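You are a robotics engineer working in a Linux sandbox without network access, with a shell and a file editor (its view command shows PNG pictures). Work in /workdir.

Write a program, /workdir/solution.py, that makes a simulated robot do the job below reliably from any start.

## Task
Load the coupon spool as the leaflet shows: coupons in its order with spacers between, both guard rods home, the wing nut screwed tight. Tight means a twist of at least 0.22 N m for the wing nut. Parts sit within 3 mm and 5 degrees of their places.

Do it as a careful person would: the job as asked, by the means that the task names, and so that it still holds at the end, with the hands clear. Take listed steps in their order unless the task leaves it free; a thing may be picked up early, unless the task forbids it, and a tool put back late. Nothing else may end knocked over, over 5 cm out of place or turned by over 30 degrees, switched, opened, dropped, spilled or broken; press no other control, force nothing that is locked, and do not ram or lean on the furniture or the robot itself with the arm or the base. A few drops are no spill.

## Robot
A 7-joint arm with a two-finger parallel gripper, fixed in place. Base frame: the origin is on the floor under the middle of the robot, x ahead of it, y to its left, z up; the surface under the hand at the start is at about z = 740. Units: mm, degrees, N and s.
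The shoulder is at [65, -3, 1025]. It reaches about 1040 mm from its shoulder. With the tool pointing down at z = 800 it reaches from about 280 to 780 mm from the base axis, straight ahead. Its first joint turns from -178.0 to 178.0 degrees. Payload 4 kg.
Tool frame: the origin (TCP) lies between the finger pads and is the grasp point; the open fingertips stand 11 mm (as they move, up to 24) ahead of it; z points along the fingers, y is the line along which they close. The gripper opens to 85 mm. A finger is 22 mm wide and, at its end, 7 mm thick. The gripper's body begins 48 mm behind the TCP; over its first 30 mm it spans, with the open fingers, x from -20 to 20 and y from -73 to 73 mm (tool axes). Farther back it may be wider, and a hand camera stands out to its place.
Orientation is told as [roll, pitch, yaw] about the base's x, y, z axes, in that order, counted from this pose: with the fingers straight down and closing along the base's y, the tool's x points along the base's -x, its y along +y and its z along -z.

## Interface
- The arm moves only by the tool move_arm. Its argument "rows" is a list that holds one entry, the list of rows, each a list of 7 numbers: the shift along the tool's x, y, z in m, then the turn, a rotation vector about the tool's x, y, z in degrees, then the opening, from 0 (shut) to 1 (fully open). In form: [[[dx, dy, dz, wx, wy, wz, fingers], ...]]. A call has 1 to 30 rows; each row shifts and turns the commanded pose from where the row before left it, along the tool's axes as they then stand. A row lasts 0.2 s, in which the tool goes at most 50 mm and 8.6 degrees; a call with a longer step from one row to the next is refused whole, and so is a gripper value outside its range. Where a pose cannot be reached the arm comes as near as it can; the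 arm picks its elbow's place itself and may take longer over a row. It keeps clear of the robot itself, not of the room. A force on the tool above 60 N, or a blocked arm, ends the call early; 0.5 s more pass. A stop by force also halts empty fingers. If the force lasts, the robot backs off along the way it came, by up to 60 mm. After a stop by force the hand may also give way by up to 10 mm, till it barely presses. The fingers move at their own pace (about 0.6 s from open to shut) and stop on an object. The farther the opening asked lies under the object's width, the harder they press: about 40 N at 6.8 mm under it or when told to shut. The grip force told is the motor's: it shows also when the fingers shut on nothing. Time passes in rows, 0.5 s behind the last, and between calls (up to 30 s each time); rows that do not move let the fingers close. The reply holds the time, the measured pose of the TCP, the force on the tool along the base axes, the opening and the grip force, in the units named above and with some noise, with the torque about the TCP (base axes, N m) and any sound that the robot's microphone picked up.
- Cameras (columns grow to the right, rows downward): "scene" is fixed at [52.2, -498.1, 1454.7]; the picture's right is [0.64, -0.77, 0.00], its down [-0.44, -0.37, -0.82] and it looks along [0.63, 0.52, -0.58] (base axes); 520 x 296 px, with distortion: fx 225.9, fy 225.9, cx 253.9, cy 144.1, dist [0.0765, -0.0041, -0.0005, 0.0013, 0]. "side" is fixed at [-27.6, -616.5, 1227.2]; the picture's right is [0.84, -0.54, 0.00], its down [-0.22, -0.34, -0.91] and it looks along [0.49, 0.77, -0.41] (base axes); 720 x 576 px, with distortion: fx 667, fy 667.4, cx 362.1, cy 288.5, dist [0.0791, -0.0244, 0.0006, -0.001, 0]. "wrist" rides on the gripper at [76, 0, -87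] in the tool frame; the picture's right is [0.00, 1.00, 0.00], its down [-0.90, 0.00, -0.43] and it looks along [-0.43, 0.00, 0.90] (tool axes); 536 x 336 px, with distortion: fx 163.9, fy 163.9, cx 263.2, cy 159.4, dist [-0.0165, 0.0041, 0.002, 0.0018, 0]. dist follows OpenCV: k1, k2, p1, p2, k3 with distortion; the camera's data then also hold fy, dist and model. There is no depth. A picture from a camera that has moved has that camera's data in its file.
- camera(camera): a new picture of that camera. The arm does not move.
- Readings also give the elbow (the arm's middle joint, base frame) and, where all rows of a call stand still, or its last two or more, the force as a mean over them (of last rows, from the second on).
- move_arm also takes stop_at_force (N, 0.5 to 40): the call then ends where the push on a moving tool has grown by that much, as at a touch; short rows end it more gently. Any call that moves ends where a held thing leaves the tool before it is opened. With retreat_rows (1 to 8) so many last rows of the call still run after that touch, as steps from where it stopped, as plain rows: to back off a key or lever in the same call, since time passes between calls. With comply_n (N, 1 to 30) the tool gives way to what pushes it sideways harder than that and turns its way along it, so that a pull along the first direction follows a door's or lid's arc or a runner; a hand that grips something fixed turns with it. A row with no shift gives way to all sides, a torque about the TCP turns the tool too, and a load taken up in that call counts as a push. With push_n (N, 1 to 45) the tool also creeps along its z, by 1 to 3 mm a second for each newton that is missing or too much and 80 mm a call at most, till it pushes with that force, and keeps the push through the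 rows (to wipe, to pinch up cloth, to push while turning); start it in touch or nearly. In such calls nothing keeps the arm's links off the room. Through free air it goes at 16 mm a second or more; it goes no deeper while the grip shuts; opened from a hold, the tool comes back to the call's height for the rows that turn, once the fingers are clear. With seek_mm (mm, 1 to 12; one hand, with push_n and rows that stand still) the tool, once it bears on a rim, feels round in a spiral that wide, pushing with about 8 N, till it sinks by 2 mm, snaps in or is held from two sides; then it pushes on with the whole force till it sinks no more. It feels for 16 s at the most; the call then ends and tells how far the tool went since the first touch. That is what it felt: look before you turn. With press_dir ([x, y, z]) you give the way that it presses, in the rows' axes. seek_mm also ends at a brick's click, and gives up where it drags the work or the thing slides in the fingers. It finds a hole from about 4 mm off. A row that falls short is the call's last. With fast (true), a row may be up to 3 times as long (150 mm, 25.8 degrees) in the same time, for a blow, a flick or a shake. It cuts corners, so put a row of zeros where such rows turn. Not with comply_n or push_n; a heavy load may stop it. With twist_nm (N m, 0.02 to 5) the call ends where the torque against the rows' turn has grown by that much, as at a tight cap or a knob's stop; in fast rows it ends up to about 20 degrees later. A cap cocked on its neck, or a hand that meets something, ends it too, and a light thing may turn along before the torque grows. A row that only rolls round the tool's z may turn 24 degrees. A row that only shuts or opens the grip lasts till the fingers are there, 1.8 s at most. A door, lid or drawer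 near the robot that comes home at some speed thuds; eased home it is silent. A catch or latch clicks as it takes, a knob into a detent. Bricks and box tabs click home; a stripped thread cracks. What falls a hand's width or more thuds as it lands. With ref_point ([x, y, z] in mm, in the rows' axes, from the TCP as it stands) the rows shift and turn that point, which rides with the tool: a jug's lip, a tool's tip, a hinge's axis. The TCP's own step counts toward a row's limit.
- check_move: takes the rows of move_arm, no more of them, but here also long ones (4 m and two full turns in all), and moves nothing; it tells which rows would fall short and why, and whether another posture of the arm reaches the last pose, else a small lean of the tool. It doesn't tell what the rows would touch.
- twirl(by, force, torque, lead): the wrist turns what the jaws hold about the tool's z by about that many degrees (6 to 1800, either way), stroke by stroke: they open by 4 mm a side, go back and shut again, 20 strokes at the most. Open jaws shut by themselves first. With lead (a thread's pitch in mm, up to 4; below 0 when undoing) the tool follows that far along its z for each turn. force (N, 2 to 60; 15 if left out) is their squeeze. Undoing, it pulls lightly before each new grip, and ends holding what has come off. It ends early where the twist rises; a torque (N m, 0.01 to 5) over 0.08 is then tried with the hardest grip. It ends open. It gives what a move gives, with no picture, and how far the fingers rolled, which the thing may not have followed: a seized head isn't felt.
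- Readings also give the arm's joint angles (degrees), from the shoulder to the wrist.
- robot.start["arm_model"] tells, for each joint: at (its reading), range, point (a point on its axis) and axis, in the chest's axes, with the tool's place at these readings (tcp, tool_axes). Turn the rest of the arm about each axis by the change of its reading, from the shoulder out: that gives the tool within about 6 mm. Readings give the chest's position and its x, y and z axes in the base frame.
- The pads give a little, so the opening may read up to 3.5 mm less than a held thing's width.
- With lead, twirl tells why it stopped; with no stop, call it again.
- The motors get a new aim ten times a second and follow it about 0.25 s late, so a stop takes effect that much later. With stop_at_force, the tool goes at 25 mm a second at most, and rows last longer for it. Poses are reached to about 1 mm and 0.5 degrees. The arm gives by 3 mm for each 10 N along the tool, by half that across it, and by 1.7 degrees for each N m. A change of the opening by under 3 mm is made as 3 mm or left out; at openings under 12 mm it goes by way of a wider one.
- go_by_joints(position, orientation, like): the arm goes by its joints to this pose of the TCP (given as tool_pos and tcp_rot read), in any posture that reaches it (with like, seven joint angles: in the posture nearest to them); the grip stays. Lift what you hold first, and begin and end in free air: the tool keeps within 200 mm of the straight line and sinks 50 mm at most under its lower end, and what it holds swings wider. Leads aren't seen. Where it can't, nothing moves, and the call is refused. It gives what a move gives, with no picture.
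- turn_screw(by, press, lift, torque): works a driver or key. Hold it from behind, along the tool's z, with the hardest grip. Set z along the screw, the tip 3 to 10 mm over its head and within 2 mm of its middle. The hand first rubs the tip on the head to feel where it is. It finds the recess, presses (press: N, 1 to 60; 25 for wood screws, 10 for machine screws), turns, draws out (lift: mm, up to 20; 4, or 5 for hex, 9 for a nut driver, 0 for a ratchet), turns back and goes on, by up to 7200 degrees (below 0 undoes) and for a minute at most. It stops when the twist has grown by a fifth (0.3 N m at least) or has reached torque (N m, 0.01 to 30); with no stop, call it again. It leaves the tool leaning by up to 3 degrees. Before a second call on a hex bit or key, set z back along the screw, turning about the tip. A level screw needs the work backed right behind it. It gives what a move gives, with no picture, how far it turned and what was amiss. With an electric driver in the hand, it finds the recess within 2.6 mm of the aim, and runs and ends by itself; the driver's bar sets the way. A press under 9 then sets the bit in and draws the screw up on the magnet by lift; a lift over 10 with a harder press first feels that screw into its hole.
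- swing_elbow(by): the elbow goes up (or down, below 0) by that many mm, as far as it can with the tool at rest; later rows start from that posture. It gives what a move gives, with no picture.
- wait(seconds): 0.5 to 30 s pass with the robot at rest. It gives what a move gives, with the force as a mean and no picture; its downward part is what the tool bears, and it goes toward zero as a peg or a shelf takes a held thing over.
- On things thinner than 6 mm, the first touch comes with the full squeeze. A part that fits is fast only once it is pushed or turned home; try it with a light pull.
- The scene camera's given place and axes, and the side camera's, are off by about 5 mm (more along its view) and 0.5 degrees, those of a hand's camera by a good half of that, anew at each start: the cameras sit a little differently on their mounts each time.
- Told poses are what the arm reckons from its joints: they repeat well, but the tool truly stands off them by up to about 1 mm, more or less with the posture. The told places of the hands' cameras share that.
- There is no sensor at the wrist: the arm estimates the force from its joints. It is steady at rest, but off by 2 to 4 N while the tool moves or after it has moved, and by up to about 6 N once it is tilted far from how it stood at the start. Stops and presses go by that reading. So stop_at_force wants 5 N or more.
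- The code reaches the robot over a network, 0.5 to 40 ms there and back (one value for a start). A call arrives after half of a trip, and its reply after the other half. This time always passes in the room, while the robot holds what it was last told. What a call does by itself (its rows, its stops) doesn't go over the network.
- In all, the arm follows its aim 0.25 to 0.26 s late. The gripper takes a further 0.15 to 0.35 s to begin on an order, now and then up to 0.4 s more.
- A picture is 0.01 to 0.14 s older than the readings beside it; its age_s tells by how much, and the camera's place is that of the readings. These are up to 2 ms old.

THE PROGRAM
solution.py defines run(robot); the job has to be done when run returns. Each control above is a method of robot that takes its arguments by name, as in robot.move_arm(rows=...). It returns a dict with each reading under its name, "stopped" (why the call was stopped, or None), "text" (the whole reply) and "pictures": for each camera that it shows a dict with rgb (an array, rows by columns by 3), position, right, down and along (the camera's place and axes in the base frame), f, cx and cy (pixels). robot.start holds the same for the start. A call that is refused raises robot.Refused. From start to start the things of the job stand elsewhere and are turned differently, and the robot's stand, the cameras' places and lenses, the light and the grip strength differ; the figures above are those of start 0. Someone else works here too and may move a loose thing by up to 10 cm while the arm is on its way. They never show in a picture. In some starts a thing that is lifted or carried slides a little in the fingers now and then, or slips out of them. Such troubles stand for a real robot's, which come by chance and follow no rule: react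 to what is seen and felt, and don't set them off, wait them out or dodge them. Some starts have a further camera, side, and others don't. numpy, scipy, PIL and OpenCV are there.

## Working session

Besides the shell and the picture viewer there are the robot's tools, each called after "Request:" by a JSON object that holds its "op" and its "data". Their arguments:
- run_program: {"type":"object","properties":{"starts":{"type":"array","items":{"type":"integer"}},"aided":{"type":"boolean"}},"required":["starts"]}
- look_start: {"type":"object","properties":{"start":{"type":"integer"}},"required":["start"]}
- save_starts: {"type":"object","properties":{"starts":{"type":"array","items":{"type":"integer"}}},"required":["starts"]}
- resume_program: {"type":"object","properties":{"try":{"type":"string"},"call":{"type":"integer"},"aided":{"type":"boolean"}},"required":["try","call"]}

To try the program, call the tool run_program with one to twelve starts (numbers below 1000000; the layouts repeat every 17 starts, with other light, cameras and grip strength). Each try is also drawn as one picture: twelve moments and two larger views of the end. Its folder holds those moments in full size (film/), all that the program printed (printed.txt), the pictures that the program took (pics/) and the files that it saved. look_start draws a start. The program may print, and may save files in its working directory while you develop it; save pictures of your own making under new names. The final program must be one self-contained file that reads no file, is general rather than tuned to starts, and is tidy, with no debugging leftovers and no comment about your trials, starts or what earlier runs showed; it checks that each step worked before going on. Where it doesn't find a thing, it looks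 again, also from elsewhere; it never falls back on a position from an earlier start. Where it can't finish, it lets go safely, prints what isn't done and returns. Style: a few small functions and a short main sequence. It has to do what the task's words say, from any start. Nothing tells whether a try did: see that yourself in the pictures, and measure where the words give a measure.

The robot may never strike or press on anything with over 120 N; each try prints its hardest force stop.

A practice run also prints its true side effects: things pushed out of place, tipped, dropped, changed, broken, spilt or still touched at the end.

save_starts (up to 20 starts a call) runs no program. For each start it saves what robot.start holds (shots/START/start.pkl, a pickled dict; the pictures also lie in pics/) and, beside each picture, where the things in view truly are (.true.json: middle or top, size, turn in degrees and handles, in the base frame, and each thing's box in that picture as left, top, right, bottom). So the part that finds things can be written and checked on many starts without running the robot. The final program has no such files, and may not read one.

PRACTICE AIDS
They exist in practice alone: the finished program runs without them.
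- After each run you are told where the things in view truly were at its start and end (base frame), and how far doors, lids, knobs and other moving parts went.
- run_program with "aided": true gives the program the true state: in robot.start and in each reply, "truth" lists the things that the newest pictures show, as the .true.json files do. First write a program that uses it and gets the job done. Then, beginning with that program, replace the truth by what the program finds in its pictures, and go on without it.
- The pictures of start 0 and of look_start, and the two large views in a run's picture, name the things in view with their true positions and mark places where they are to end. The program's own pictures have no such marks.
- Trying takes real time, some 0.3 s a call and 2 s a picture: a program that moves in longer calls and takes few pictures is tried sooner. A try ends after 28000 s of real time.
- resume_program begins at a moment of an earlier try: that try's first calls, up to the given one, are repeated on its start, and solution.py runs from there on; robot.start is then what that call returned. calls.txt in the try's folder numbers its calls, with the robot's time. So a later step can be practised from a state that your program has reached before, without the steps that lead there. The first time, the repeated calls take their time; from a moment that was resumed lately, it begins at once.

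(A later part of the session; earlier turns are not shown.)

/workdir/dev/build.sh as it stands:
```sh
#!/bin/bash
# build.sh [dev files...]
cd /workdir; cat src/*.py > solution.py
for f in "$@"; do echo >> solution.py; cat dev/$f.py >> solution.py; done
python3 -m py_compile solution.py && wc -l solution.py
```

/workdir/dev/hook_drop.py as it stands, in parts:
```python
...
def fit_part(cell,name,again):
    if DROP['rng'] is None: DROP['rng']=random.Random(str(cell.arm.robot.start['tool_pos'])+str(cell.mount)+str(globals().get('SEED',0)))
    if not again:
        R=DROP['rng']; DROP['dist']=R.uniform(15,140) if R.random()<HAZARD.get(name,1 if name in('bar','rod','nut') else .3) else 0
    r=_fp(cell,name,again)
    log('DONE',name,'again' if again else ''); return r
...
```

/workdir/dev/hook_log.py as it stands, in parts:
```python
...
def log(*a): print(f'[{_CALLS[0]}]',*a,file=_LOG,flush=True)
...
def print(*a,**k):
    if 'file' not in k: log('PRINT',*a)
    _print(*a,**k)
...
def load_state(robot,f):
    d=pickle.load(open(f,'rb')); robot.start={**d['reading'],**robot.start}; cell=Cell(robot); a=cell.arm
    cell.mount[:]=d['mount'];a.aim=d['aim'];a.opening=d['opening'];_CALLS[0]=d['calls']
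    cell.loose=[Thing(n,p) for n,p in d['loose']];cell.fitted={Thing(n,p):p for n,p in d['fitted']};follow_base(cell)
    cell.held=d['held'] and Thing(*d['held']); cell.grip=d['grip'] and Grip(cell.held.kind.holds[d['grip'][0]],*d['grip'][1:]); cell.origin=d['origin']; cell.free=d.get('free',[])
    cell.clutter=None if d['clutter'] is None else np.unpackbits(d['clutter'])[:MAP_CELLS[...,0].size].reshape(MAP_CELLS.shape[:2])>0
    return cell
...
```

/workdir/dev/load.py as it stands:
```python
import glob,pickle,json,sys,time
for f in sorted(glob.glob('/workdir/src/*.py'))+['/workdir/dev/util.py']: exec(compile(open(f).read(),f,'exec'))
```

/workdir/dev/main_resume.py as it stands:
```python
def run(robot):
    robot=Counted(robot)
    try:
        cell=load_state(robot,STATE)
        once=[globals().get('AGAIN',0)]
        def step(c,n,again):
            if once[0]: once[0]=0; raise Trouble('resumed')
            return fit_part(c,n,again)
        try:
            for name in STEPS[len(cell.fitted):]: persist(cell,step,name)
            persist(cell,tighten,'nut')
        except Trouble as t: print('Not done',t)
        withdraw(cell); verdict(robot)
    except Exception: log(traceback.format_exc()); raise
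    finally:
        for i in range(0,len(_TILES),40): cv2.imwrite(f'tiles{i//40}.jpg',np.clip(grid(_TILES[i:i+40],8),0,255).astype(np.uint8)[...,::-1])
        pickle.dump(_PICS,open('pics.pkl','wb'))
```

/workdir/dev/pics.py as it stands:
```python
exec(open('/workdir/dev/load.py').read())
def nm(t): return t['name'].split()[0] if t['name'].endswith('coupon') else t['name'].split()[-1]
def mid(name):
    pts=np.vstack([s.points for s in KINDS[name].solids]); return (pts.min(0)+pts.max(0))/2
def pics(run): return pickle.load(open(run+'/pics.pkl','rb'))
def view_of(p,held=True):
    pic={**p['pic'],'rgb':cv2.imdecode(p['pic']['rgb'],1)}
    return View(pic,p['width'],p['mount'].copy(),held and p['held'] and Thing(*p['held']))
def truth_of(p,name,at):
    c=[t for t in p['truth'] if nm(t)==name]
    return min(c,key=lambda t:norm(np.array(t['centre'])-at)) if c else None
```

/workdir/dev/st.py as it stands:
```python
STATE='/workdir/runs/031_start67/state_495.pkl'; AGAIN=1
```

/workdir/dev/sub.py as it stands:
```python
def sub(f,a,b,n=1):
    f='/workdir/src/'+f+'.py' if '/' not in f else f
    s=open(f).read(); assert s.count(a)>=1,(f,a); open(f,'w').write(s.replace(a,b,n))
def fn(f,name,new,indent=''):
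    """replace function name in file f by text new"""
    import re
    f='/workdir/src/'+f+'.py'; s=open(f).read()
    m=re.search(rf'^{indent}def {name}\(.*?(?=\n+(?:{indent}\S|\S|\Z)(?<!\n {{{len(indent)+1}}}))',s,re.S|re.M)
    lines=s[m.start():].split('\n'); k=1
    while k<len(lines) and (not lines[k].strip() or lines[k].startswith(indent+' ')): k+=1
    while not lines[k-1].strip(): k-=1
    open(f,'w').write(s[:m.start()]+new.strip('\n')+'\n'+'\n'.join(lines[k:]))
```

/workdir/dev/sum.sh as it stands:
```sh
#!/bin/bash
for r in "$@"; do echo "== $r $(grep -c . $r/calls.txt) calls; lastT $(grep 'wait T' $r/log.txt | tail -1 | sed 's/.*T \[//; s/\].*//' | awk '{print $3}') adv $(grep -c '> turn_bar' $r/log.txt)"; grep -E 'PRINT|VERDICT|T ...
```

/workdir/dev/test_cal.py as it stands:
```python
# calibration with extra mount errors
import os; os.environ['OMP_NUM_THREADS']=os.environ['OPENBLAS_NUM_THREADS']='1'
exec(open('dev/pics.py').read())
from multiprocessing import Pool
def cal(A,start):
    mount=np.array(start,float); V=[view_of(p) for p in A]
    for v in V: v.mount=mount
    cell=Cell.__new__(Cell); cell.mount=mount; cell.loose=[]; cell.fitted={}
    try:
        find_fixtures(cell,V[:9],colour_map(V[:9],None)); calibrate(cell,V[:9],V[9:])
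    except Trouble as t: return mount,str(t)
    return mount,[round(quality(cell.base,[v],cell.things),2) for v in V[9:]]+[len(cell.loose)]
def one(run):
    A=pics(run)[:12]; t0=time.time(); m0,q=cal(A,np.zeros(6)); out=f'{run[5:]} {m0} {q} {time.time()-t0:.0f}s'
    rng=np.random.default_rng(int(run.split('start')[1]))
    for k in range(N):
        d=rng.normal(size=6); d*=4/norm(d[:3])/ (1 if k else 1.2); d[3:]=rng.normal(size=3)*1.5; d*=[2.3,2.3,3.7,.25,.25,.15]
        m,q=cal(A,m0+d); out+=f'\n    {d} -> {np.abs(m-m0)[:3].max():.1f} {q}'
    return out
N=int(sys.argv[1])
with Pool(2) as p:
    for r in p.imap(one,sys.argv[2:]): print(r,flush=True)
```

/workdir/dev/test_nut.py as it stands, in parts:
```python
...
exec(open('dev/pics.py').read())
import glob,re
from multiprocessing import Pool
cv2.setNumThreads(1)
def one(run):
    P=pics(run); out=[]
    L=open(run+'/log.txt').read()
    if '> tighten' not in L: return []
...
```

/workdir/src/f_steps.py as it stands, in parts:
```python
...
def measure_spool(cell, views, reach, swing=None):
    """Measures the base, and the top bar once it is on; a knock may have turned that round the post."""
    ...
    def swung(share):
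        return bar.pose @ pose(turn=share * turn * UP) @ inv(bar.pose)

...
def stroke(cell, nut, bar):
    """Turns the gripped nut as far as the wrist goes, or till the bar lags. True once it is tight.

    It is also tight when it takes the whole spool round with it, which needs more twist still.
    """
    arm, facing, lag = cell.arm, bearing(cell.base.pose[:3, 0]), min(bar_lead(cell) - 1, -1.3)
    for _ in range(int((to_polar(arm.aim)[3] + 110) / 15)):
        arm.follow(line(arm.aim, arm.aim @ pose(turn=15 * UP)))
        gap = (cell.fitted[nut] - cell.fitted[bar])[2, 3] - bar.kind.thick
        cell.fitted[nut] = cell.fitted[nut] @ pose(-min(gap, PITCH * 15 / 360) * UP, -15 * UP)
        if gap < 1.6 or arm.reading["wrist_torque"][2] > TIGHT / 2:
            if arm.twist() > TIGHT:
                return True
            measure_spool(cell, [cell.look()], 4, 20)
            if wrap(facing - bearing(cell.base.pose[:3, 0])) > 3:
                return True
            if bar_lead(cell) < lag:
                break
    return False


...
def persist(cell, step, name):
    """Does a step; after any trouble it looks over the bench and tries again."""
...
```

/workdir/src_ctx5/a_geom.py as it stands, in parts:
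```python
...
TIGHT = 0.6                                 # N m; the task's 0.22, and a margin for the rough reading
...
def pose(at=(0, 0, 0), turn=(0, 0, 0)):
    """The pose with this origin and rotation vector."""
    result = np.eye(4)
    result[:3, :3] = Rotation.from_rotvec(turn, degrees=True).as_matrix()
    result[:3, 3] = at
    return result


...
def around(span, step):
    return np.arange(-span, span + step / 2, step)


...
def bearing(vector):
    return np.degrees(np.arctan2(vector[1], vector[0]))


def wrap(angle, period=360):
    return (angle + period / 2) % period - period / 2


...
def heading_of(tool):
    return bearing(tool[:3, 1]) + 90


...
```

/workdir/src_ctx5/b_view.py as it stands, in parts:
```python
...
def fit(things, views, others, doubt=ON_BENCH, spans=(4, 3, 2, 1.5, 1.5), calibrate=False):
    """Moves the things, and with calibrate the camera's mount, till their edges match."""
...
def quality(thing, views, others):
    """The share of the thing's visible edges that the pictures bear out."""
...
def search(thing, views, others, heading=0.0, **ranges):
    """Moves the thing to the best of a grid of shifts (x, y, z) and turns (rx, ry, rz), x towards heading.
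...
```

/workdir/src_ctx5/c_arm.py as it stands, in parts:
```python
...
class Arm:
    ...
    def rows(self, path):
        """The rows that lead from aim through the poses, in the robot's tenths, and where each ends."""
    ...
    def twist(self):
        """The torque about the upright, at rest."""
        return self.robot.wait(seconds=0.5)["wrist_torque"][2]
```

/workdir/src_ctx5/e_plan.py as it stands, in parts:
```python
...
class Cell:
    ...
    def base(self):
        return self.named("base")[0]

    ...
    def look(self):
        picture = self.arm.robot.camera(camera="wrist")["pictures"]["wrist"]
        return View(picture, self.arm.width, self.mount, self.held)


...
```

View /workdir/tmp/a.png

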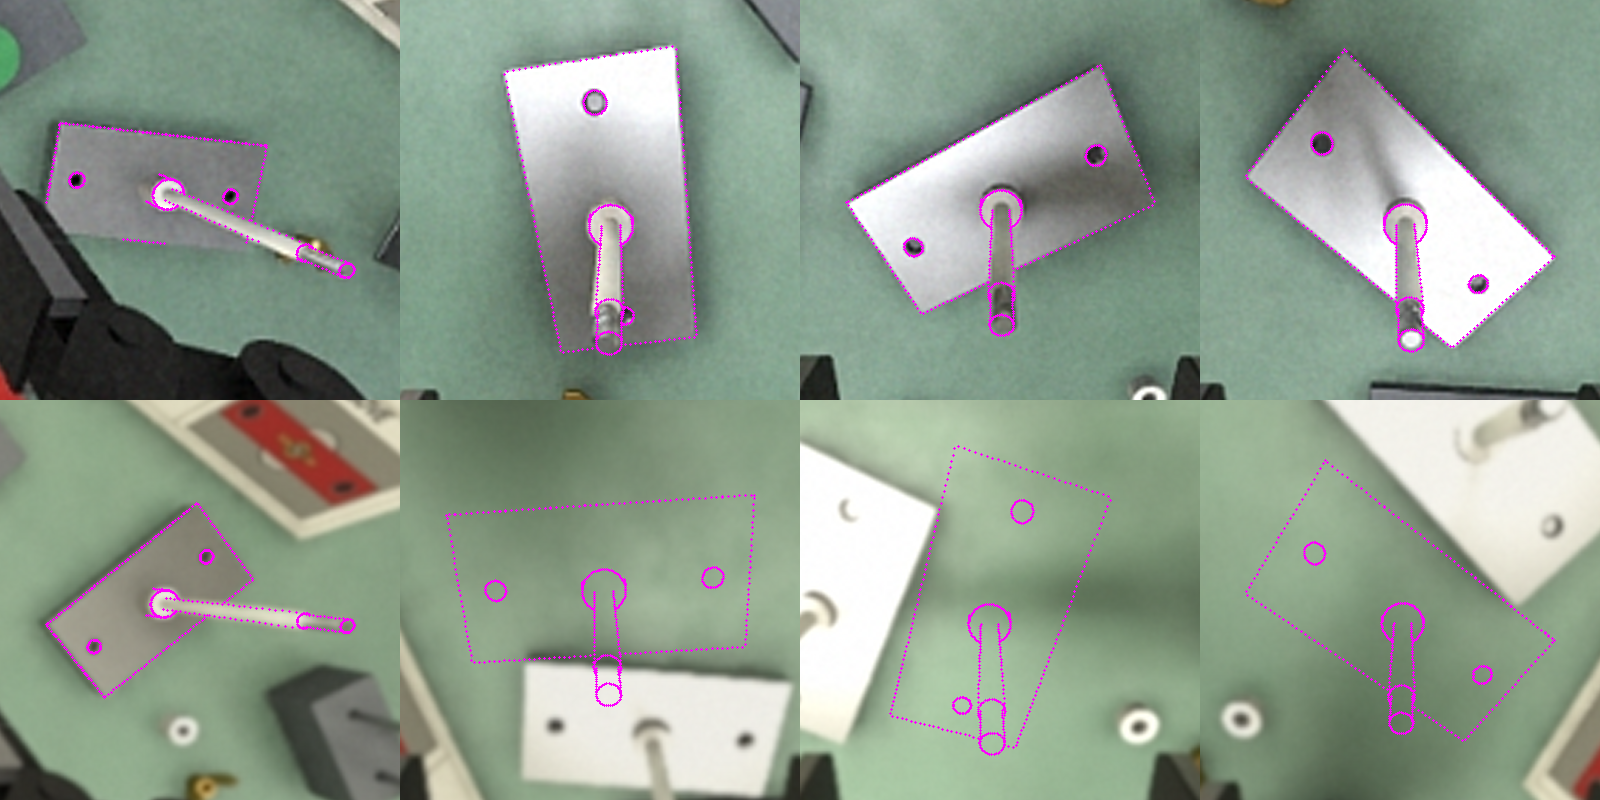

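```bash
cd /workdir && python3 - <<'E'
exec(open('dev/sub.py').read())
fn('f_steps','measure_load','''
def measure_load(cell, view):
    """Measures where the held part is in the hand; it may have slid down or swung. False if it is not made out."""
    load, start, best = view.load[0], view.load[0].pose, 0
    for ranges in ({"x": around(1, 0.5), "ry": around(2, 0.5)}, {"z": around(8, 0.5) - 4, "ry": around(20, 1)}):
        load.pose = start
        search(load, [view], [], heading_of(view.tool), y=around(1, 0.5), **ranges)
        fit([load], [view], [], np.array([0.8, 0.8, 1.5, 2, 2, 2]), (2, 1.5, 1.5, 1.5))
        support = quality(load, [view], [])
        if best < 0.7 and support > max(best + 0.08, 0.45):
            cell.held.pose, best = inv(view.tool) @ load.pose, support
    return best > 0
''')
E
cat dev/tw.py; python3 dev/tw.py runs/033_start83 | tail -40
```

```text
import sys,re,numpy as np
on=False;w=[];out=[]
for l in open(sys.argv[1]+'/log.txt'):
    if '> tighten' in l: on=True
    if not on: continue
    m=re.search(r'wait T \[(.*?)\]',l)
    if m: w.append(float(m.group(1).split(',')[2])); continue
    if w: out.append(f'T{np.mean(w):.2f}({len(w)})'); w=[]
    m=re.search(r'mv \d+ .*?\[(.*?)\] \[(.*?)\] F.* w ([\d.]+) ',l)
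    if m: out.append(f"y{float(m.group(2).split(',')[2]):.0f}w{float(m.group(3)):.0f}")
    m=re.search(r'q (\w+) ([\d.]+) at \[(.*?)\] tilt .* yaw (\S+) err \[(.*?)\] true tilt (\S+) yaw (\S+)',l)
    if m: out.append(f"<{m.group(1)} q{m.group(2)} {m.group(4)}/{m.group(7)}"+(f" z{float(m.group(3).split()[2]):.1f} e{float(m.group(5).split()[2]):.1f}" if m.group(1)=='nut' else '')+">")
    if '> stroke' in l or 'PRINT' in l: print(' '.join(out)); out=[l.split()[0]]
    if 'PRINT' in l: print(l.strip()); 
    if 'PRINT' in l and len(sys.argv)<3: break
print(' '.join(out))
y-133w85 <base q1.00 23.1/23.0> <bar q0.90 23.1/-157.0> <nut q0.55 67.8/-112.0 z883.0 e-0.7> y-112w54 y-112w54 <base q1.00 23.1/23.0> <bar q0.78 23.0/-157.0> <nut q0.74 67.8/-112.0 z883.0 e-0.7> y-112w54 y-112w18
[424] y-127w18 y-142w18 y-157w18 y-172w18 y173w18 y158w18 y143w18 y128w18 y128w54 <base q0.89 23.1/23.0> <bar q0.79 23.2/-157.0> <nut q0.74 -51.4/128.0 z882.6 e-1.1> y-52w54 y-52w18
[436] y-66w18 y-81w18 y-96w18 y-111w18 y-126w18 y-141w18 y-156w18 y-171w18 y174w18 y159w18 y144w18 y129w18 y129w54 <base q0.93 23.1/23.0> <bar q0.80 23.2/-157.0> <nut q0.75 129.5/-51.0 z882.0 e-0.7> y-50w54 y-50w18
[452] y-65w18 y-80w18 y-95w18 y-110w18 y-125w18 y-140w18 y-155w18 y-170w18 y175w18 y160w18 y145w18 y130w18 y130w54 <base q0.90 23.1/23.0> <bar q0.80 23.2/-157.0> <nut q0.70 -49.5/130.0 z881.3 e-0.4> y-50w54 y-50w18
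[468] y-64w18 y-79w18 y-94w18 y-109w18 y-124w18 y-139w18 y-154w18 y-169w18 y176w18 y161w18 y146w18 y131w18 y131w54 <base q0.93 23.1/23.0> <bar q0.81 23.2/-157.0> <nut q0.66 129.7/-49.0 z880.7 e-1.0> y-50w54 y-50w18
[484] y-65w18 y-80w18 y-95w18 y-110w18 y-125w18 y-140w18 y-155w18 y-170w18 y175w18 y160w18 y145w18 y130w18 y130w54 <base q0.90 23.0/23.0> <bar q0.81 23.2/-157.0> <nut q0.66 -48.1/132.0 z880.1 e-0.6> y-48w54 y-48w18
[500] y-63w18 y-78w18 y-93w18 y-108w18 y-123w18 y-138w18 y-153w18 y-168w18 y177w18 y162w18 y147w18 y132w18 y117w18 y117w54 <base q0.88 23.0/23.0> <bar q0.76 23.2/-157.0> <nut q0.76 118.1/-62.0 z879.4 e-0.3> y-62w54 y-62w18
[517] y-77w18 y-92w18 y-107w18 y-122w18 y-137w18 y-152w18 y-167w18 y178w18 y164w18 y148w18 y133w18 y118w18 y118w54 <base q0.90 23.0/23.0> <bar q0.71 23.2/-157.0> <nut q0.74 -61.5/119.0 z878.8 e-0.9> y-62w54 y-62w18
[533] y-77w18 y-92w18 y-106w18 y-122w18 y-137w18 y-152w18 y-166w18 y179w18 y164w18 y148w18 y134w18 y118w18 y118w54 <base q0.90 23.0/23.0> <bar q0.76 23.2/-157.0> <nut q0.72 119.1/-61.0 z878.2 e-0.5> y-61w54 y-61w18
[549] y-76w18 y-91w18 y-106w18 y-121w18 y-136w18 y-151w18 y-166w18 y179w18 y165w18 y150w18 y134w18 y119w18 y119w55 <base q0.91 23.1/23.0> <bar q0.78 23.2/-157.0> <nut q0.70 -60.4/120.0 z877.5 e-1.2> y-60w55 y-60w18
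[565] y-76w18 y-90w18 y-105w18 y-120w18 y-135w18 y-150w18 y-165w18 y180w18 y165w18 y150w18 T-0.09(1) <base q0.82 23.0/23.0> <bar q0.84 23.2/-157.0> y135w18 T-0.04(1) <base q0.86 23.0/23.0> <bar q0.83 23.2/-157.0> y120w18 T0.06(1) <base q0.87 23.0/23.0> <bar q0.72 23.2/-157.0> y120w54 <base q0.91 23.0/23.0> <bar q0.71 23.2/-157.0> <nut q0.70 120.8/-60.0 z876.9 e-0.8> y-59w54 y-59w18
[587] y-74w18 T0.12(1) <base q0.86 23.1/23.0> <bar q0.77 23.1/-157.0> y-89w18 T0.08(1) <base q0.92 23.1/23.0> <bar q0.83 23.2/-157.0> y-104w18 T0.20(1) <base q0.91 23.1/23.0> <bar q0.81 23.2/-157.0> y-119w18 T-0.01(1) <base q0.91 23.1/23.0> <bar q0.81 23.2/-157.0> y-134w18 T0.17(1) <base q0.90 23.1/23.0> <bar q0.86 23.2/-157.0> y-149w18 T0.05(1) <base q0.69 23.1/23.0> <bar q0.90 23.1/-157.0> y-164w18 T0.10(1) <base q0.49 23.0/23.0> <bar q0.91 23.2/-157.0> y-179w18 T0.01(1) <base q0.73 22.8/23.0> <bar q0.88 23.2/-157.0> y166w18 T-0.11(1) <base q0.82 23.0/23.0> <bar q0.86 23.2/-157.0> y151w18 T0.04(1) <base q0.82 23.0/23.0> <bar q0.83 23.1/-157.0> y136w18 T0.09(1) <base q0.87 23.0/23.0> <bar q0.84 23.1/-157.0> y121w18 T0.06(1) <base q0.87 23.0/23.0> <bar q0.75 23.1/-157.0> y121w54 <base q0.92 23.0/23.0> <bar q0.80 23.2/-157.0> <nut q0.74 -58.6/122.0 z876.3 e-0.4> y-59w54 y-59w18
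[627] y-73w18 T0.02(1) <base q0.86 23.0/23.0> <bar q0.76 23.1/-157.0> y-88w18 T0.12(1) <base q0.91 23.0/23.0> <bar q0.82 23.1/-157.0> y-103w18 T0.10(1) <base q0.90 23.1/23.0> <bar q0.80 23.2/-157.0> y-118w18 T0.09(1) <base q0.90 23.0/23.0> <bar q0.83 23.2/-157.0> y-133w18 T0.25(1) <base q0.87 22.9/23.0> <bar q0.86 23.2/-157.0> y-148w18 T0.12(1) <base q0.73 23.0/23.0> <bar q0.88 23.1/-157.0> y-163w18 T0.10(1) <base q0.48 23.9/23.0> <bar q0.92 23.1/-157.0> y-178w18 T0.05(1) <base q0.71 22.6/23.0> <bar q0.87 23.2/-157.0> y167w18 T-0.06(1) <base q0.75 22.9/23.0> <bar q0.87 23.2/-157.0> y152w18 T0.00(1) <base q0.84 22.9/23.0> <bar q0.85 22.9/-157.0> y137w18 T0.09(1) <base q0.86 22.9/23.0> <bar q0.85 22.6/-157.0> y122w18 T-0.08(1) <base q0.87 23.0/23.0> <bar q0.82 22.3/-158.0> y122w54 <base q0.93 23.0/23.0> <bar q0.82 22.3/-158.0> <nut q0.76 122.6/-58.0 z875.7 e-1.0> y-57w54 y-57w18
[667] y-72w18 T0.01(1) <base q0.86 23.0/23.0> <bar q0.83 21.7/-158.0> y-87w18 T0.06(1) <base q0.90 23.0/23.0> <bar q0.85 21.4/-159.0> y-102w18 T-0.01(1) <base q0.90 23.0/23.0> <bar q0.79 21.3/-159.0> y-102w54 <base q0.96 23.1/23.0> <bar q0.82 21.3/-159.0> <nut q0.76 78.3/-101.0 z875.5 e-1.2> y-159w54 y-159w54 y-154w55 y-154w54 y-102w54 y-102w54 <base q0.94 23.1/23.0> <bar q0.83 21.7/-158.0> <nut q0.79 78.3/-101.0 z875.5 e-1.2> y-102w54 y-102w18
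[687] y-117w18 T0.26(1) <base q0.90 23.0/23.0> <bar q0.80 21.5/-158.0> y-132w18 T0.13(1) <base q0.88 23.0/23.0> <bar q0.78 21.5/-159.0> y-147w18 T0.28(1) <base q0.84 22.8/23.0> <bar q0.91 21.3/-159.0> y-162w18 T0.17(1) <base q0.58 22.7/23.0> <bar q0.94 21.1/-159.0> y-177w18 T0.29(1) <base q0.68 22.9/23.0> <bar q0.84 21.0/-159.0> y168w18 T0.36(1) <base q0.81 22.9/23.0> <bar q0.87 21.0/-159.0> y154w18 T0.29(1) <base q0.85 22.9/23.0> <bar q0.83 20.5/-159.0> y153w54 <base q0.83 22.8/23.0> <bar q0.83 20.6/-159.0> <nut q0.62 1.4/-178.0 z875.5 e-0.2> y-159w55 y-159w54 y-155w55 y-155w54 y1w54 y1w54 <base q0.81 23.0/23.0> <bar q0.80 23.7/-156.0> <nut q0.54 3.1/-176.0 z875.5 e-0.2> y3w55 y3w18
[719] y-12w18 T0.12(1) <base q0.89 23.0/23.0> <bar q0.79 23.8/-156.0> y-26w18 T0.26(1) <base q0.88 22.9/23.0> <bar q0.85 23.6/-156.0> y-41w18 T0.35(1) <base q0.90 21.3/21.0> <bar q0.86 21.6/-158.0> y-56w18 T0.36(1) <base q0.90 20.0/20.0> <bar q0.84 20.0/-160.0> y-56w54
[732] PRINT The spool is loaded and its nut is tight.
[732]
```

```bash
cd /workdir && cat > dev/t10.py <<'E'
# torque against the nut's true angle
exec(open('dev/pics.py').read())
import re
for run in sys.argv[1:]:
    L=open(run+'/log.txt').read().split('> tighten')
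    if len(L)<2: continue
    W={int(m[1]):(float(m[2]),m[3]) for m in re.finditer(r'\[(\d+)\]\s+wait T \[[^,]*,[^,]*, ([^\]]*)\] F (.*)',''.join(L[1:]))}
    P=[p for p in pics(run) if p['call']>min(W)-1]
    tot=0;last=None;rows=[]
    for p in P:
        T={nm(t):t for t in p['truth']}
        if 'nut' not in T or 'base' not in T: continue
        a=T['nut']['yaw']-T['base']['yaw']
        if last is not None: tot+=wrap(last-a+90)-90 if 0 else wrap(last-a)
        last=a
        rows.append((tot,W.get(p['call']-1,(None,))[0],T['base']['yaw']))
    end=rows[-1][0]
    print(run[5:],' '.join(f'{a-end:.0f}:{t}'+('*' if abs(wrap(b-rows[0][2]))>1 else '') for a,t,b in rows if t is not None and a-end>-300),'|last',W[max(W)])
E
python3 dev/t10.py runs/033_* runs/028_*
```

```text
033_start69 -291:0.07 -276:0.04 -261:0.04 -246:-0.02 -231:-0.02 -216:0.02 -201:0.05 -186:0.07 -171:0.13 -156:0.02 -141:0.09 -126:0.01 -114:0.07 -114:0.01 -114:0.05 -99:0.14 -85:0.3 -71:0.36 -56:0.32 -42:0.34 -27:0.41 -12:0.4 |last (0.75, '[-0.2, 0.6, 0.6]')
033_start70 -294:-0.03 -279:-0.02 -265:0.06 -250:0.04 -235:-0.02 -220:0.21 -205:0.0 -190:0.01 -175:0.04 -160:0.07 -150:0.05 -142:0.05 -142:0.06 -130:0.15 -116:0.11 -101:0.08 -87:0.2 -72:0.24 -72:-0.11 -72:0.16 -58:0.26 -43:0.4 -29:0.4 -14:0.33 0:0.42 |last (0.67, '[0.3, 2.5, -1.5]')
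033_start76 -298:-0.01 -284:-0.12 -269:0.0 -254:-0.1 -239:-0.02 -224:-0.14 -209:0.0 -195:-0.13 -180:0.0 -165:0.12 -151:0.11 -139:0.04 -126:0.04 -126:-0.03 -120:0.13 -105:0.21 -91:0.14 -76:0.2 -61:0.11 -61:0.08 -61:0.09 -48:0.45 -33:0.31 -18:0.27 -3:0.19 |last (0.72, '[0.0, 1.1, 0.4]')
033_start77 -297:0.08 -282:0.09 -267:0.15 -252:0.25 -237:0.15 -222:0.17 -207:0.11 -193:0.06 -177:0.19 -163:0.1 -149:-0.05 -136:0.45 -127:0.06 -127:0.28 -117:0.26 -102:0.51 -88:0.41 -73:0.45 -59:0.42 -59:0.18 -58:0.16 -44:0.55 -30:0.56 -15:0.47 |last (0.63, '[0.2, -3.3, 1.0]')
033_start78 -296:0.08 -280:-0.07 -266:0.04 -251:0.13 -236:-0.04 -221:0.03 -206:-0.09 -191:-0.01 -176:-0.02 -161:-0.04 -148:0.0 -136:-0.18 -136:-0.12 -130:0.09 -116:-0.03 -101:0.02 -87:0.08 -72:0.24 -57:0.05 -43:0.31 -28:0.14 -13:0.24 |last (0.83, '[-1.7, -2.4, -2.3]')
033_start79 -291:-0.05 -276:-0.12 -261:-0.09 -246:-0.03 -231:0.08 -216:-0.14 -201:-0.03 -186:-0.05 -172:0.06 -158:0.15 -146:0.19 -133:-0.03 -133:0.04 -126:0.16 -113:0.05 -98:0.11 -84:0.1 -69:0.17 -55:0.32 -41:0.24 -26:0.24 -12:0.42* |last (0.67, '[1.9, 0.6, -5.2]')
033_start82 -287:0.01 -272:-0.07 -257:-0.07 -242:-0.06 -228:-0.03 -213:0.05 -198:0.12 -183:-0.03 -168:0.04 -153:0.11 -138:0.01 -131:0.06 -130:-0.01 -121:0.12 -108:0.07 -93:0.08 -78:0.12 -64:0.21 -64:0.07 -64:0.11 -50:0.25 -35:0.32 -21:0.35 -6:0.44 -7:0.15 -7:0.11 |last (0.75, '[2.6, 5.2, -1.6]')
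033_start83 -299:0.12 -284:0.1 -269:0.09 -254:0.25 -239:0.12 -224:0.1 -209:0.05 -194:-0.06 -179:0.0 -164:0.09 -149:-0.08 -134:0.01 -120:0.06 -106:-0.01 -91:0.26 -76:0.13 -62:0.28 -50:0.17 -43:0.29 -42:0.36 -29:0.29 -31:0.12 -27:0.26 -14:0.35* 0:0.36* |last (0.36, '[5.3, 4.3, 0.4]')
028_start52 -288:0.12 -273:0.04 -258:0.09 -243:0.16 -228:0.06 -213:0.09 -198:0.09 -183:-0.1 -168:0.07 -153:0.19 -140:0.1 -127:0.2 -119:0.2 -119:0.23 -108:0.28 -93:0.07 -79:0.2 -64:0.33 -50:0.36 -36:0.25 -22:0.27 -9:0.49 0:0.43 0:-0.03 -22:0.11 -22:0.24 -9:0.45 |last (1.05, '[-2.0, -0.3, 1.9]')
028_start53 -291:-0.14 -277:-0.21 -261:-0.17 -246:-0.1 -232:0.0 -217:-0.01 -202:0.1 -187:-0.09 -161:-0.11 -147:-0.02 -135:-0.03 -129:-0.14 -129:0.12 -115:0.0 -101:0.09 -86:0.12 -72:0.23 -57:0.29 -42:0.11 -42:-0.01 -42:0.17 -28:0.21 -14:0.27 |last (0.63, '[0.8, -0.7, 0.5]')
028_start54 -291:-0.11 -276:-0.01 -261:0.06 -246:-0.03 -231:-0.12 -216:-0.07 -202:0.06 -187:-0.16 -172:0.0 -157:0.03 -143:0.04 -131:0.0 -130:0.03 -130:0.09 -115:0.05 -101:0.07 -87:0.08 -72:0.26 -57:0.2 -43:0.35 -43:0.12 -42:0.13 -30:0.28 -15:0.45 0:0.54 |last (0.86, '[-2.2, -0.1, 0.3]')
028_start55 -289:0.05 -275:-0.07 -259:0.0 -245:-0.03 -229:-0.03 -215:0.02 -200:-0.02 -185:-0.07 -170:-0.12 -155:0.01 -142:-0.04 -129:0.05 -129:0.03 -122:-0.01 -107:-0.06 -94:0.05 -79:0.14 -65:0.18 -65:-0.08 -65:-0.05 -63:0.22 -48:0.19 -34:0.2 -19:0.23 -4:0.21 -5:0.09 -5:0.15 |last (0.97, '[-0.4, 2.0, 2.4]')
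028_start56 -287:-0.09 -272:-0.2 -257:-0.2 -242:0.02 -227:-0.11 -213:-0.01 -198:-0.13 -183:0.0 -168:-0.04 -153:-0.06 -141:-0.01 -130:0.02 -130:-0.07 -123:-0.03 -108:0.0 -110:-0.04 -109:0.02 -96:0.14 -82:0.23 -67:0.26 -52:0.23 -52:-0.07 -52:-0.03 -40:0.27 -25:0.23 -10:0.37 |last (0.77, '[-0.7, -0.8, -0.2]')
028_start57 47:0.31 62:0.31 137:0.28 -299:0.06 -284:0.08 -269:0.03 -254:0.21 -239:0.18 -224:0.17 -209:0.05 -194:0.18 -179:0.27 -165:0.1 -149:0.15 -134:0.24 -119:0.22 -104:0.2 -89:0.3 -76:0.37 -64:0.28 -54:0.23 -54:0.25 -44:0.33 -29:0.34 -15:0.2 0:0.35 |last (0.35, '[-0.5, 0.4, 0.8]')
028_start58 -288:-0.09 -272:0.01 -258:-0.26 -242:-0.27 -228:-0.2 -213:-0.22 -198:-0.14 -183:-0.06 -167:-0.17 -153:0.04 -138:-0.01 -123:-0.22 -109:-0.13 -97:0.06 -97:-0.01 -90:-0.09 -91:-0.22 -91:-0.12 -76:0.24 -62:0.1 -47:0.09 -47:-0.11 -47:0.01 -33:0.14 -18:0.14 -3:0.29 |last (0.76, '[-3.3, -1.5, 1.2]')
```

```bash
cd /workdir && python3 - <<'E'
exec(open('dev/sub.py').read())
sub('f_steps','''            if arm.twist() > TIGHT:
                return True
            measure_spool(cell, [cell.look()], 4, 20)
            if wrap(facing - bearing(cell.base.pose[:3, 0])) > 3:
                return True
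''','''            twist = arm.twist()
            if twist > TIGHT:
                return True
            measure_spool(cell, [cell.look()], 4, 20)
            if wrap(facing - bearing(cell.base.pose[:3, 0])) > (3 if twist > TIGHT / 2 else 8):
                return True
''')
s=open('dev/main_resume.py').read()
s=s.replace("        cell=load_state(robot,STATE)\n","""        import glob
        def same(f):
            r=pickle.load(open(f,'rb'))['reading']; return norm(np.subtract(r['tool_pos'],robot.start.get('tool_pos',r['tool_pos'])))+abs(r['time']-robot.start['time'])/100
        f=min(glob.glob(STATE),key=same); log('STATE',f,same(f))
        cell=load_state(robot,f)
""").replace("            persist(cell,tighten,'nut')\n","            if globals().get('TIGHTEN',1): persist(cell,tighten,'nut')\n")
open('dev/main_resume.py','w').write(s)
s=open('dev/hook_drop.py').read()
s=s.replace("R.uniform(15,140)","R.uniform(*globals().get('SPAN',(15,140)))")
open('dev/hook_drop.py','w').write(s)
E
grep -h '> fit_part rod False' runs/033_*/log.txt | tr '\n' ' '; ls runs/033_start69/state*; sed -n '225,232p' runs/033_start69/calls.txt; grep -n -A40 'slipped' runs/033_start82/log.txt | grep -E 'PRINT|found|>|<' | cut -c1-250;  grep -B6 'slipped' runs/033_start82/log.txt | cut -c1-250
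```

```text
[238] > fit_part rod False [257] > fit_part rod False [241] > fit_part rod False [260] > fit_part rod False [242] > fit_part rod False [261] > fit_part rod False [278] > fit_part rod False [297] > fit_part rod False [239] > fit_part rod False [258] > fit_part rod False [440] > fit_part rod False [459] > fit_part rod False [244] > fit_part rod False [263] > fit_part rod False [347] > fit_part rod False [366] > fit_part rod False runs/033_start69/state_105.pkl
runs/033_start69/state_124.pkl
runs/033_start69/state_143.pkl
runs/033_start69/state_162.pkl
runs/033_start69/state_181.pkl
runs/033_start69/state_200.pkl
runs/033_start69/state_219.pkl
runs/033_start69/state_238.pkl
runs/033_start69/state_257.pkl
runs/033_start69/state_276.pkl
runs/033_start69/state_29.pkl
runs/033_start69/state_295.pkl
runs/033_start69/state_48.pkl
runs/033_start69/state_67.pkl
runs/033_start69/state_86.pkl
225 347.8 s move_arm
226 349.6 s move_arm
227 351.5 s move_arm
228 356.1 s move_arm
229 356.1 s camera
230 357.4 s move_arm
231 358.6 s move_arm
232 358.6 s camera
446:[271] PRINT Trouble with the rod: the part slipped out of the fingers
448-[272] > survey 1
461-[293] found base[420, 415, 740] board[249, 575, 740] holder[694, 292, 740] leaflet[632, 467, 740] 
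468-[302] found nut[562, 220, 749]L rod[708, 268, 874] 
469-[302] > fit_part rod True
470-[302] > confirm rod
481-[308] < confirm False
482-[308] > straighten_rod
484-[309] < straighten_rod False
485-[309] > pick rod
486-[309] > plan_grip rod
[266]     mv 2  [708.9, 263.0, 933.7] [0.1, 7.8, -155.9] F [0.8, 1.3, -2.2] T -0.08 w 32.3 0.0 j [26, 55, 12, 40, -11, 78, 6] t 408.6 
[267]   q rod 0.92 at [710.96 263.93 874.  ] tilt 0.0 yaw -65.1 err [ 0.96 -0.07 -1.  ] true tilt 1 yaw 115.0 
[268]     mv 2  [708.9, 262.8, 929.1] [0.1, 7.8, -155.4] F [0.9, 1.1, -0.9] T 0.02 w 32.0 0.2 j [26, 55, 12, 41, -11, 77, 7] t 409.6 
[269]     mv 7 {'stop_at_force': 7} [708.7, 262.6, 901.3] [0.1, 7.8, -155.4] F [1.1, 1.4, -0.7] T 0.1 w 32.0 0.1 j [26, 56, 12, 44, -11, 73, 8] t 411.5 
[270]     mv 1  [708.7, 262.6, 901.4] [0.1, 7.8, -155.4] F [1.1, 1.3, -0.4] T 0.12 w 16.0 22.8 j [26, 56, 12, 44, -11, 73, 8] t 412.6 
[271]     mv 7  [708.5, 263.1, 946.5] [0.1, 7.8, -155.4] F [1.5, 2.5, -1.1] T -0.14 w 8.3 0.1 j [25, 55, 12, 38, -10, 80, 7] t 414.2 STOP stopped in row 7: the held thing left the tool; the commanded pose is now the measured one
[271] PRINT Trouble with the rod: the part slipped out of the fingers
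```

```bash
cd /workdir && echo "STATE='/workdir/runs/033_*/state_*.pkl'; AGAIN=0; TIGHTEN=0; SPAN=(15,300); SEED=1" > dev/st.py && dev/build.sh hook_log st hook_drop main_resume
```

```text
1471 solution.py
```

Request:
{"op": "resume_program", "data": {"try": "033_start69", "call": 238, "aided": true}}

```text
start 69: the program ran to its end; ended at 1259 s after 392 calls; force stops 0; side effects: none; picture: runs/034_start69/film.png
truly, at the start (base frame, mm): spool base middle [468.0, 369.0, 817.0], turned 54.0 degrees; copper disc coupon middle [305.0, 532.0, 764.0], turned 104.0 degrees; spool spacer middle [487.0, 127.0, 747.0], turned 100.0 degrees; scaled disc coupon middle [406.0, 647.0, 764.0], turned 104.0 degrees; spool spacer middle [614.0, 225.0, 747.0], turned 105.0 degrees; brass disc coupon middle [243.0, 605.0, 764.0], turned 104.0 degrees; spool spacer middle [701.0, 122.0, 747.0], turned 148.0 degrees; coated disc coupon middle [387.0, 553.0, 764.0], turned 104.0 degrees; spool spacer middle [649.0, 277.0, 747.0], turned 143.0 degrees; aluminium disc coupon middle [325.0, 626.0, 764.0], turned 104.0 degrees; spool spacer middle [560.0, 279.0, 747.0], turned 159.0 degrees; top bar middle [381.0, 254.0, 745.0], turned 135.0 degrees; guard rod middle [754.0, 272.0, 818.0], turned 108.0 degrees; guard rod middle [772.0, 215.0, 818.0], turned 108.0 degrees; wing nut middle [576.0, 357.0, 752.0], turned 26.0 degrees
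truly, at the end (base frame, mm): spool base middle [468.0, 369.0, 817.0], turned 54.0 degrees; copper disc coupon middle [468.0, 370.0, 773.0], turned 80.0 degrees; spool spacer middle [467.0, 370.0, 840.0], turned 126.0 degrees; scaled disc coupon middle [468.0, 369.0, 792.0], turned 82.0 degrees; spool spacer middle [468.0, 369.0, 821.0], turned 131.0 degrees; brass disc coupon middle [467.0, 369.0, 811.0], turned 69.0 degrees; spool spacer middle [467.0, 369.0, 859.0], turned 171.0 degrees; coated disc coupon middle [467.0, 369.0, 830.0], turned 83.0 degrees; spool spacer middle [467.0, 369.0, 802.0], turned 156.0 degrees; aluminium disc coupon middle [467.0, 369.0, 849.0], turned 83.0 degrees; spool spacer middle [467.0, 369.0, 783.0], turned 162.0 degrees; top bar middle [468.0, 370.0, 871.0], turned -124.0 degrees; guard rod middle [433.0, 321.0, 820.0], turned 161.0 degrees; guard rod middle [475.0, 435.0, 823.0], turned 113.0 degrees; wing nut middle [576.0, 357.0, 752.0], turned 26.0 degrees; leaflet middle [754.0, 590.0, 873.0], turned -46.0 degrees
Trouble with the rod: staged
Trouble with the rod: staged
Trouble with the rod: the rod is not seen in its place
Trouble with the rod: the rod was not found
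Trouble with the rod: the rod was not found
Trouble with the rod: the rod was not found
Trouble with the rod: the rod was not found
Trouble with the rod: the rod was not found
Trouble with the rod: the rod was not found
Not done the rod could not be done
```

Request:
{"op": "resume_program", "data": {"try": "033_start70", "call": 241, "aided": true}}

```text
start 70: the program ran to its end; ended at 1242 s after 351 calls; force stops 0; side effects: cs guard1 on the floor; picture: runs/035_start70/film.png
truly, at the start (base frame, mm): spool base middle [634.0, 19.0, 817.0], turned 166.0 degrees; copper disc coupon middle [565.0, 293.0, 764.0], turned 82.0 degrees; spool spacer middle [445.0, -60.0, 747.0], turned -13.0 degrees; scaled disc coupon middle [701.0, 362.0, 764.0], turned 82.0 degrees; spool spacer middle [493.0, -71.0, 747.0], turned 102.0 degrees; brass disc coupon middle [534.0, 384.0, 764.0], turned 82.0 degrees; spool spacer middle [590.0, -254.0, 747.0], turned 104.0 degrees; coated disc coupon middle [648.0, 282.0, 764.0], turned 82.0 degrees; spool spacer middle [536.0, -113.0, 747.0], turned 85.0 degrees; aluminium disc coupon middle [617.0, 373.0, 764.0], turned 82.0 degrees; spool spacer middle [606.0, -168.0, 747.0], turned 115.0 degrees; top bar middle [444.0, 79.0, 745.0], turned 99.0 degrees; guard rod middle [710.0, -198.0, 818.0], turned 90.0 degrees; guard rod middle [710.0, -258.0, 818.0], turned 90.0 degrees; wing nut middle [646.0, -107.0, 752.0], turned 7.0 degrees; rod holder middle [708.0, -227.0, 760.0], turned -90.0 degrees
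truly, at the end (base frame, mm): spool base middle [634.0, 19.0, 817.0], turned 166.0 degrees; copper disc coupon middle [634.0, 19.0, 773.0], turned 62.0 degrees; spool spacer middle [634.0, 19.0, 840.0], turned 2.0 degrees; scaled disc coupon middle [633.0, 19.0, 792.0], turned 58.0 degrees; spool spacer middle [634.0, 20.0, 802.0], turned 119.0 degrees; brass disc coupon middle [634.0, 19.0, 811.0], turned 33.0 degrees; spool spacer middle [633.0, 19.0, 859.0], turned 136.0 degrees; coated disc coupon middle [633.0, 19.0, 830.0], turned 54.0 degrees; spool spacer middle [633.0, 20.0, 783.0], turned 84.0 degrees; aluminium disc coupon middle [634.0, 19.0, 849.0], turned 54.0 degrees; spool spacer middle [634.0, 19.0, 821.0], turned 157.0 degrees; top bar middle [634.0, 20.0, 871.0], turned -14.0 degrees; guard rod middle [692.0, 5.0, 819.0], turned 136.0 degrees; guard rod middle [280.0, 7.0, 32.0], turned -148.0 degrees; wing nut middle [646.0, -107.0, 752.0], turned 7.0 degrees; leaflet middle [896.0, 74.0, 873.0], turned -89.0 degrees
Trouble with the rod: staged
Trouble with the rod: staged
Trouble with the rod: the rod is not where it was
Trouble with the rod: the rod was not found
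Trouble with the rod: there is no way to grip the rod
Trouble with the rod: the rod is not where it was
Trouble with the rod: the rod was not found
Trouble with the rod: there is no way to grip the rod
Trouble with the rod: the rod was not found
Not done the rod could not be done
```

```bash
cd /workdir; dev/sum.sh runs/034_* runs/035_*
```

```text
== runs/034_start69 630 calls; lastT -0.09 adv 2
[247]   TEXT ['heard: thud, thud']
[248] PRINT DROP rod at [ 648.  288. 1083.] from base [180. -81.]
[248] PRINT Trouble with the rod: staged
[331]   TEXT ['heard: thud, thud']
[332] PRINT DROP rod at [ 490.  435. 1064.] from base [22. 67.]
[332] PRINT Trouble with the rod: staged
[409] PRINT Trouble with the rod: the rod is not seen in its place
[438] MISSING
[448] PRINT Trouble with the rod: the rod was not found
[478] MISSING
[484] PRINT Trouble with the rod: the rod was not found
[513] MISSING
[519] PRINT Trouble with the rod: the rod was not found
[549] MISSING
[555] PRINT Trouble with the rod: the rod was not found
[586] MISSING
[592] PRINT Trouble with the rod: the rod was not found
[622] MISSING
[628] PRINT Trouble with the rod: the rod was not found
[628] PRINT Not done the rod could not be done
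[630] VERDICT cop773 spa783 sca792 spa802 bra811 spa821 coa830 spa840 alu849 spa859 bar871y2 rod820/0.6 rod823/33.2t12 base [468.0, 369.0, 817.0] 54.0
== runs/035_start70 592 calls; lastT -0.04 adv 0
[250] PRINT DROP rod at [ 709. -197.  902.] from base [  75. -216.]
[250] PRINT Trouble with the rod: staged
[323]   TEXT ['heard: thud, thud']
[324] PRINT DROP rod at [ 634.  -32. 1082.] from base [  1. -50.]
[324] PRINT Trouble with the rod: staged
[325]   TEXT ['heard: thud']
[365] PRINT Trouble with the rod: the rod is not where it was
[395] MISSING
[401] PRINT Trouble with the rod: the rod was not found
[438] PRINT Trouble with the rod: there is no way to grip the rod
[477] PRINT Trouble with the rod: the rod is not where it was
[506] MISSING
[512] PRINT Trouble with the rod: the rod was not found
[553] PRINT Trouble with the rod: there is no way to grip the rod
[584] MISSING
[590] PRINT Trouble with the rod: the rod was not found
[590] PRINT Not done the rod could not be done
[592] VERDICT cop773 spa783 sca792 spa802 bra811 spa821 coa830 spa840 alu849 spa859 bar871y0 rod819/0.6 base [634.0, 19.0, 817.0] 166.0
```

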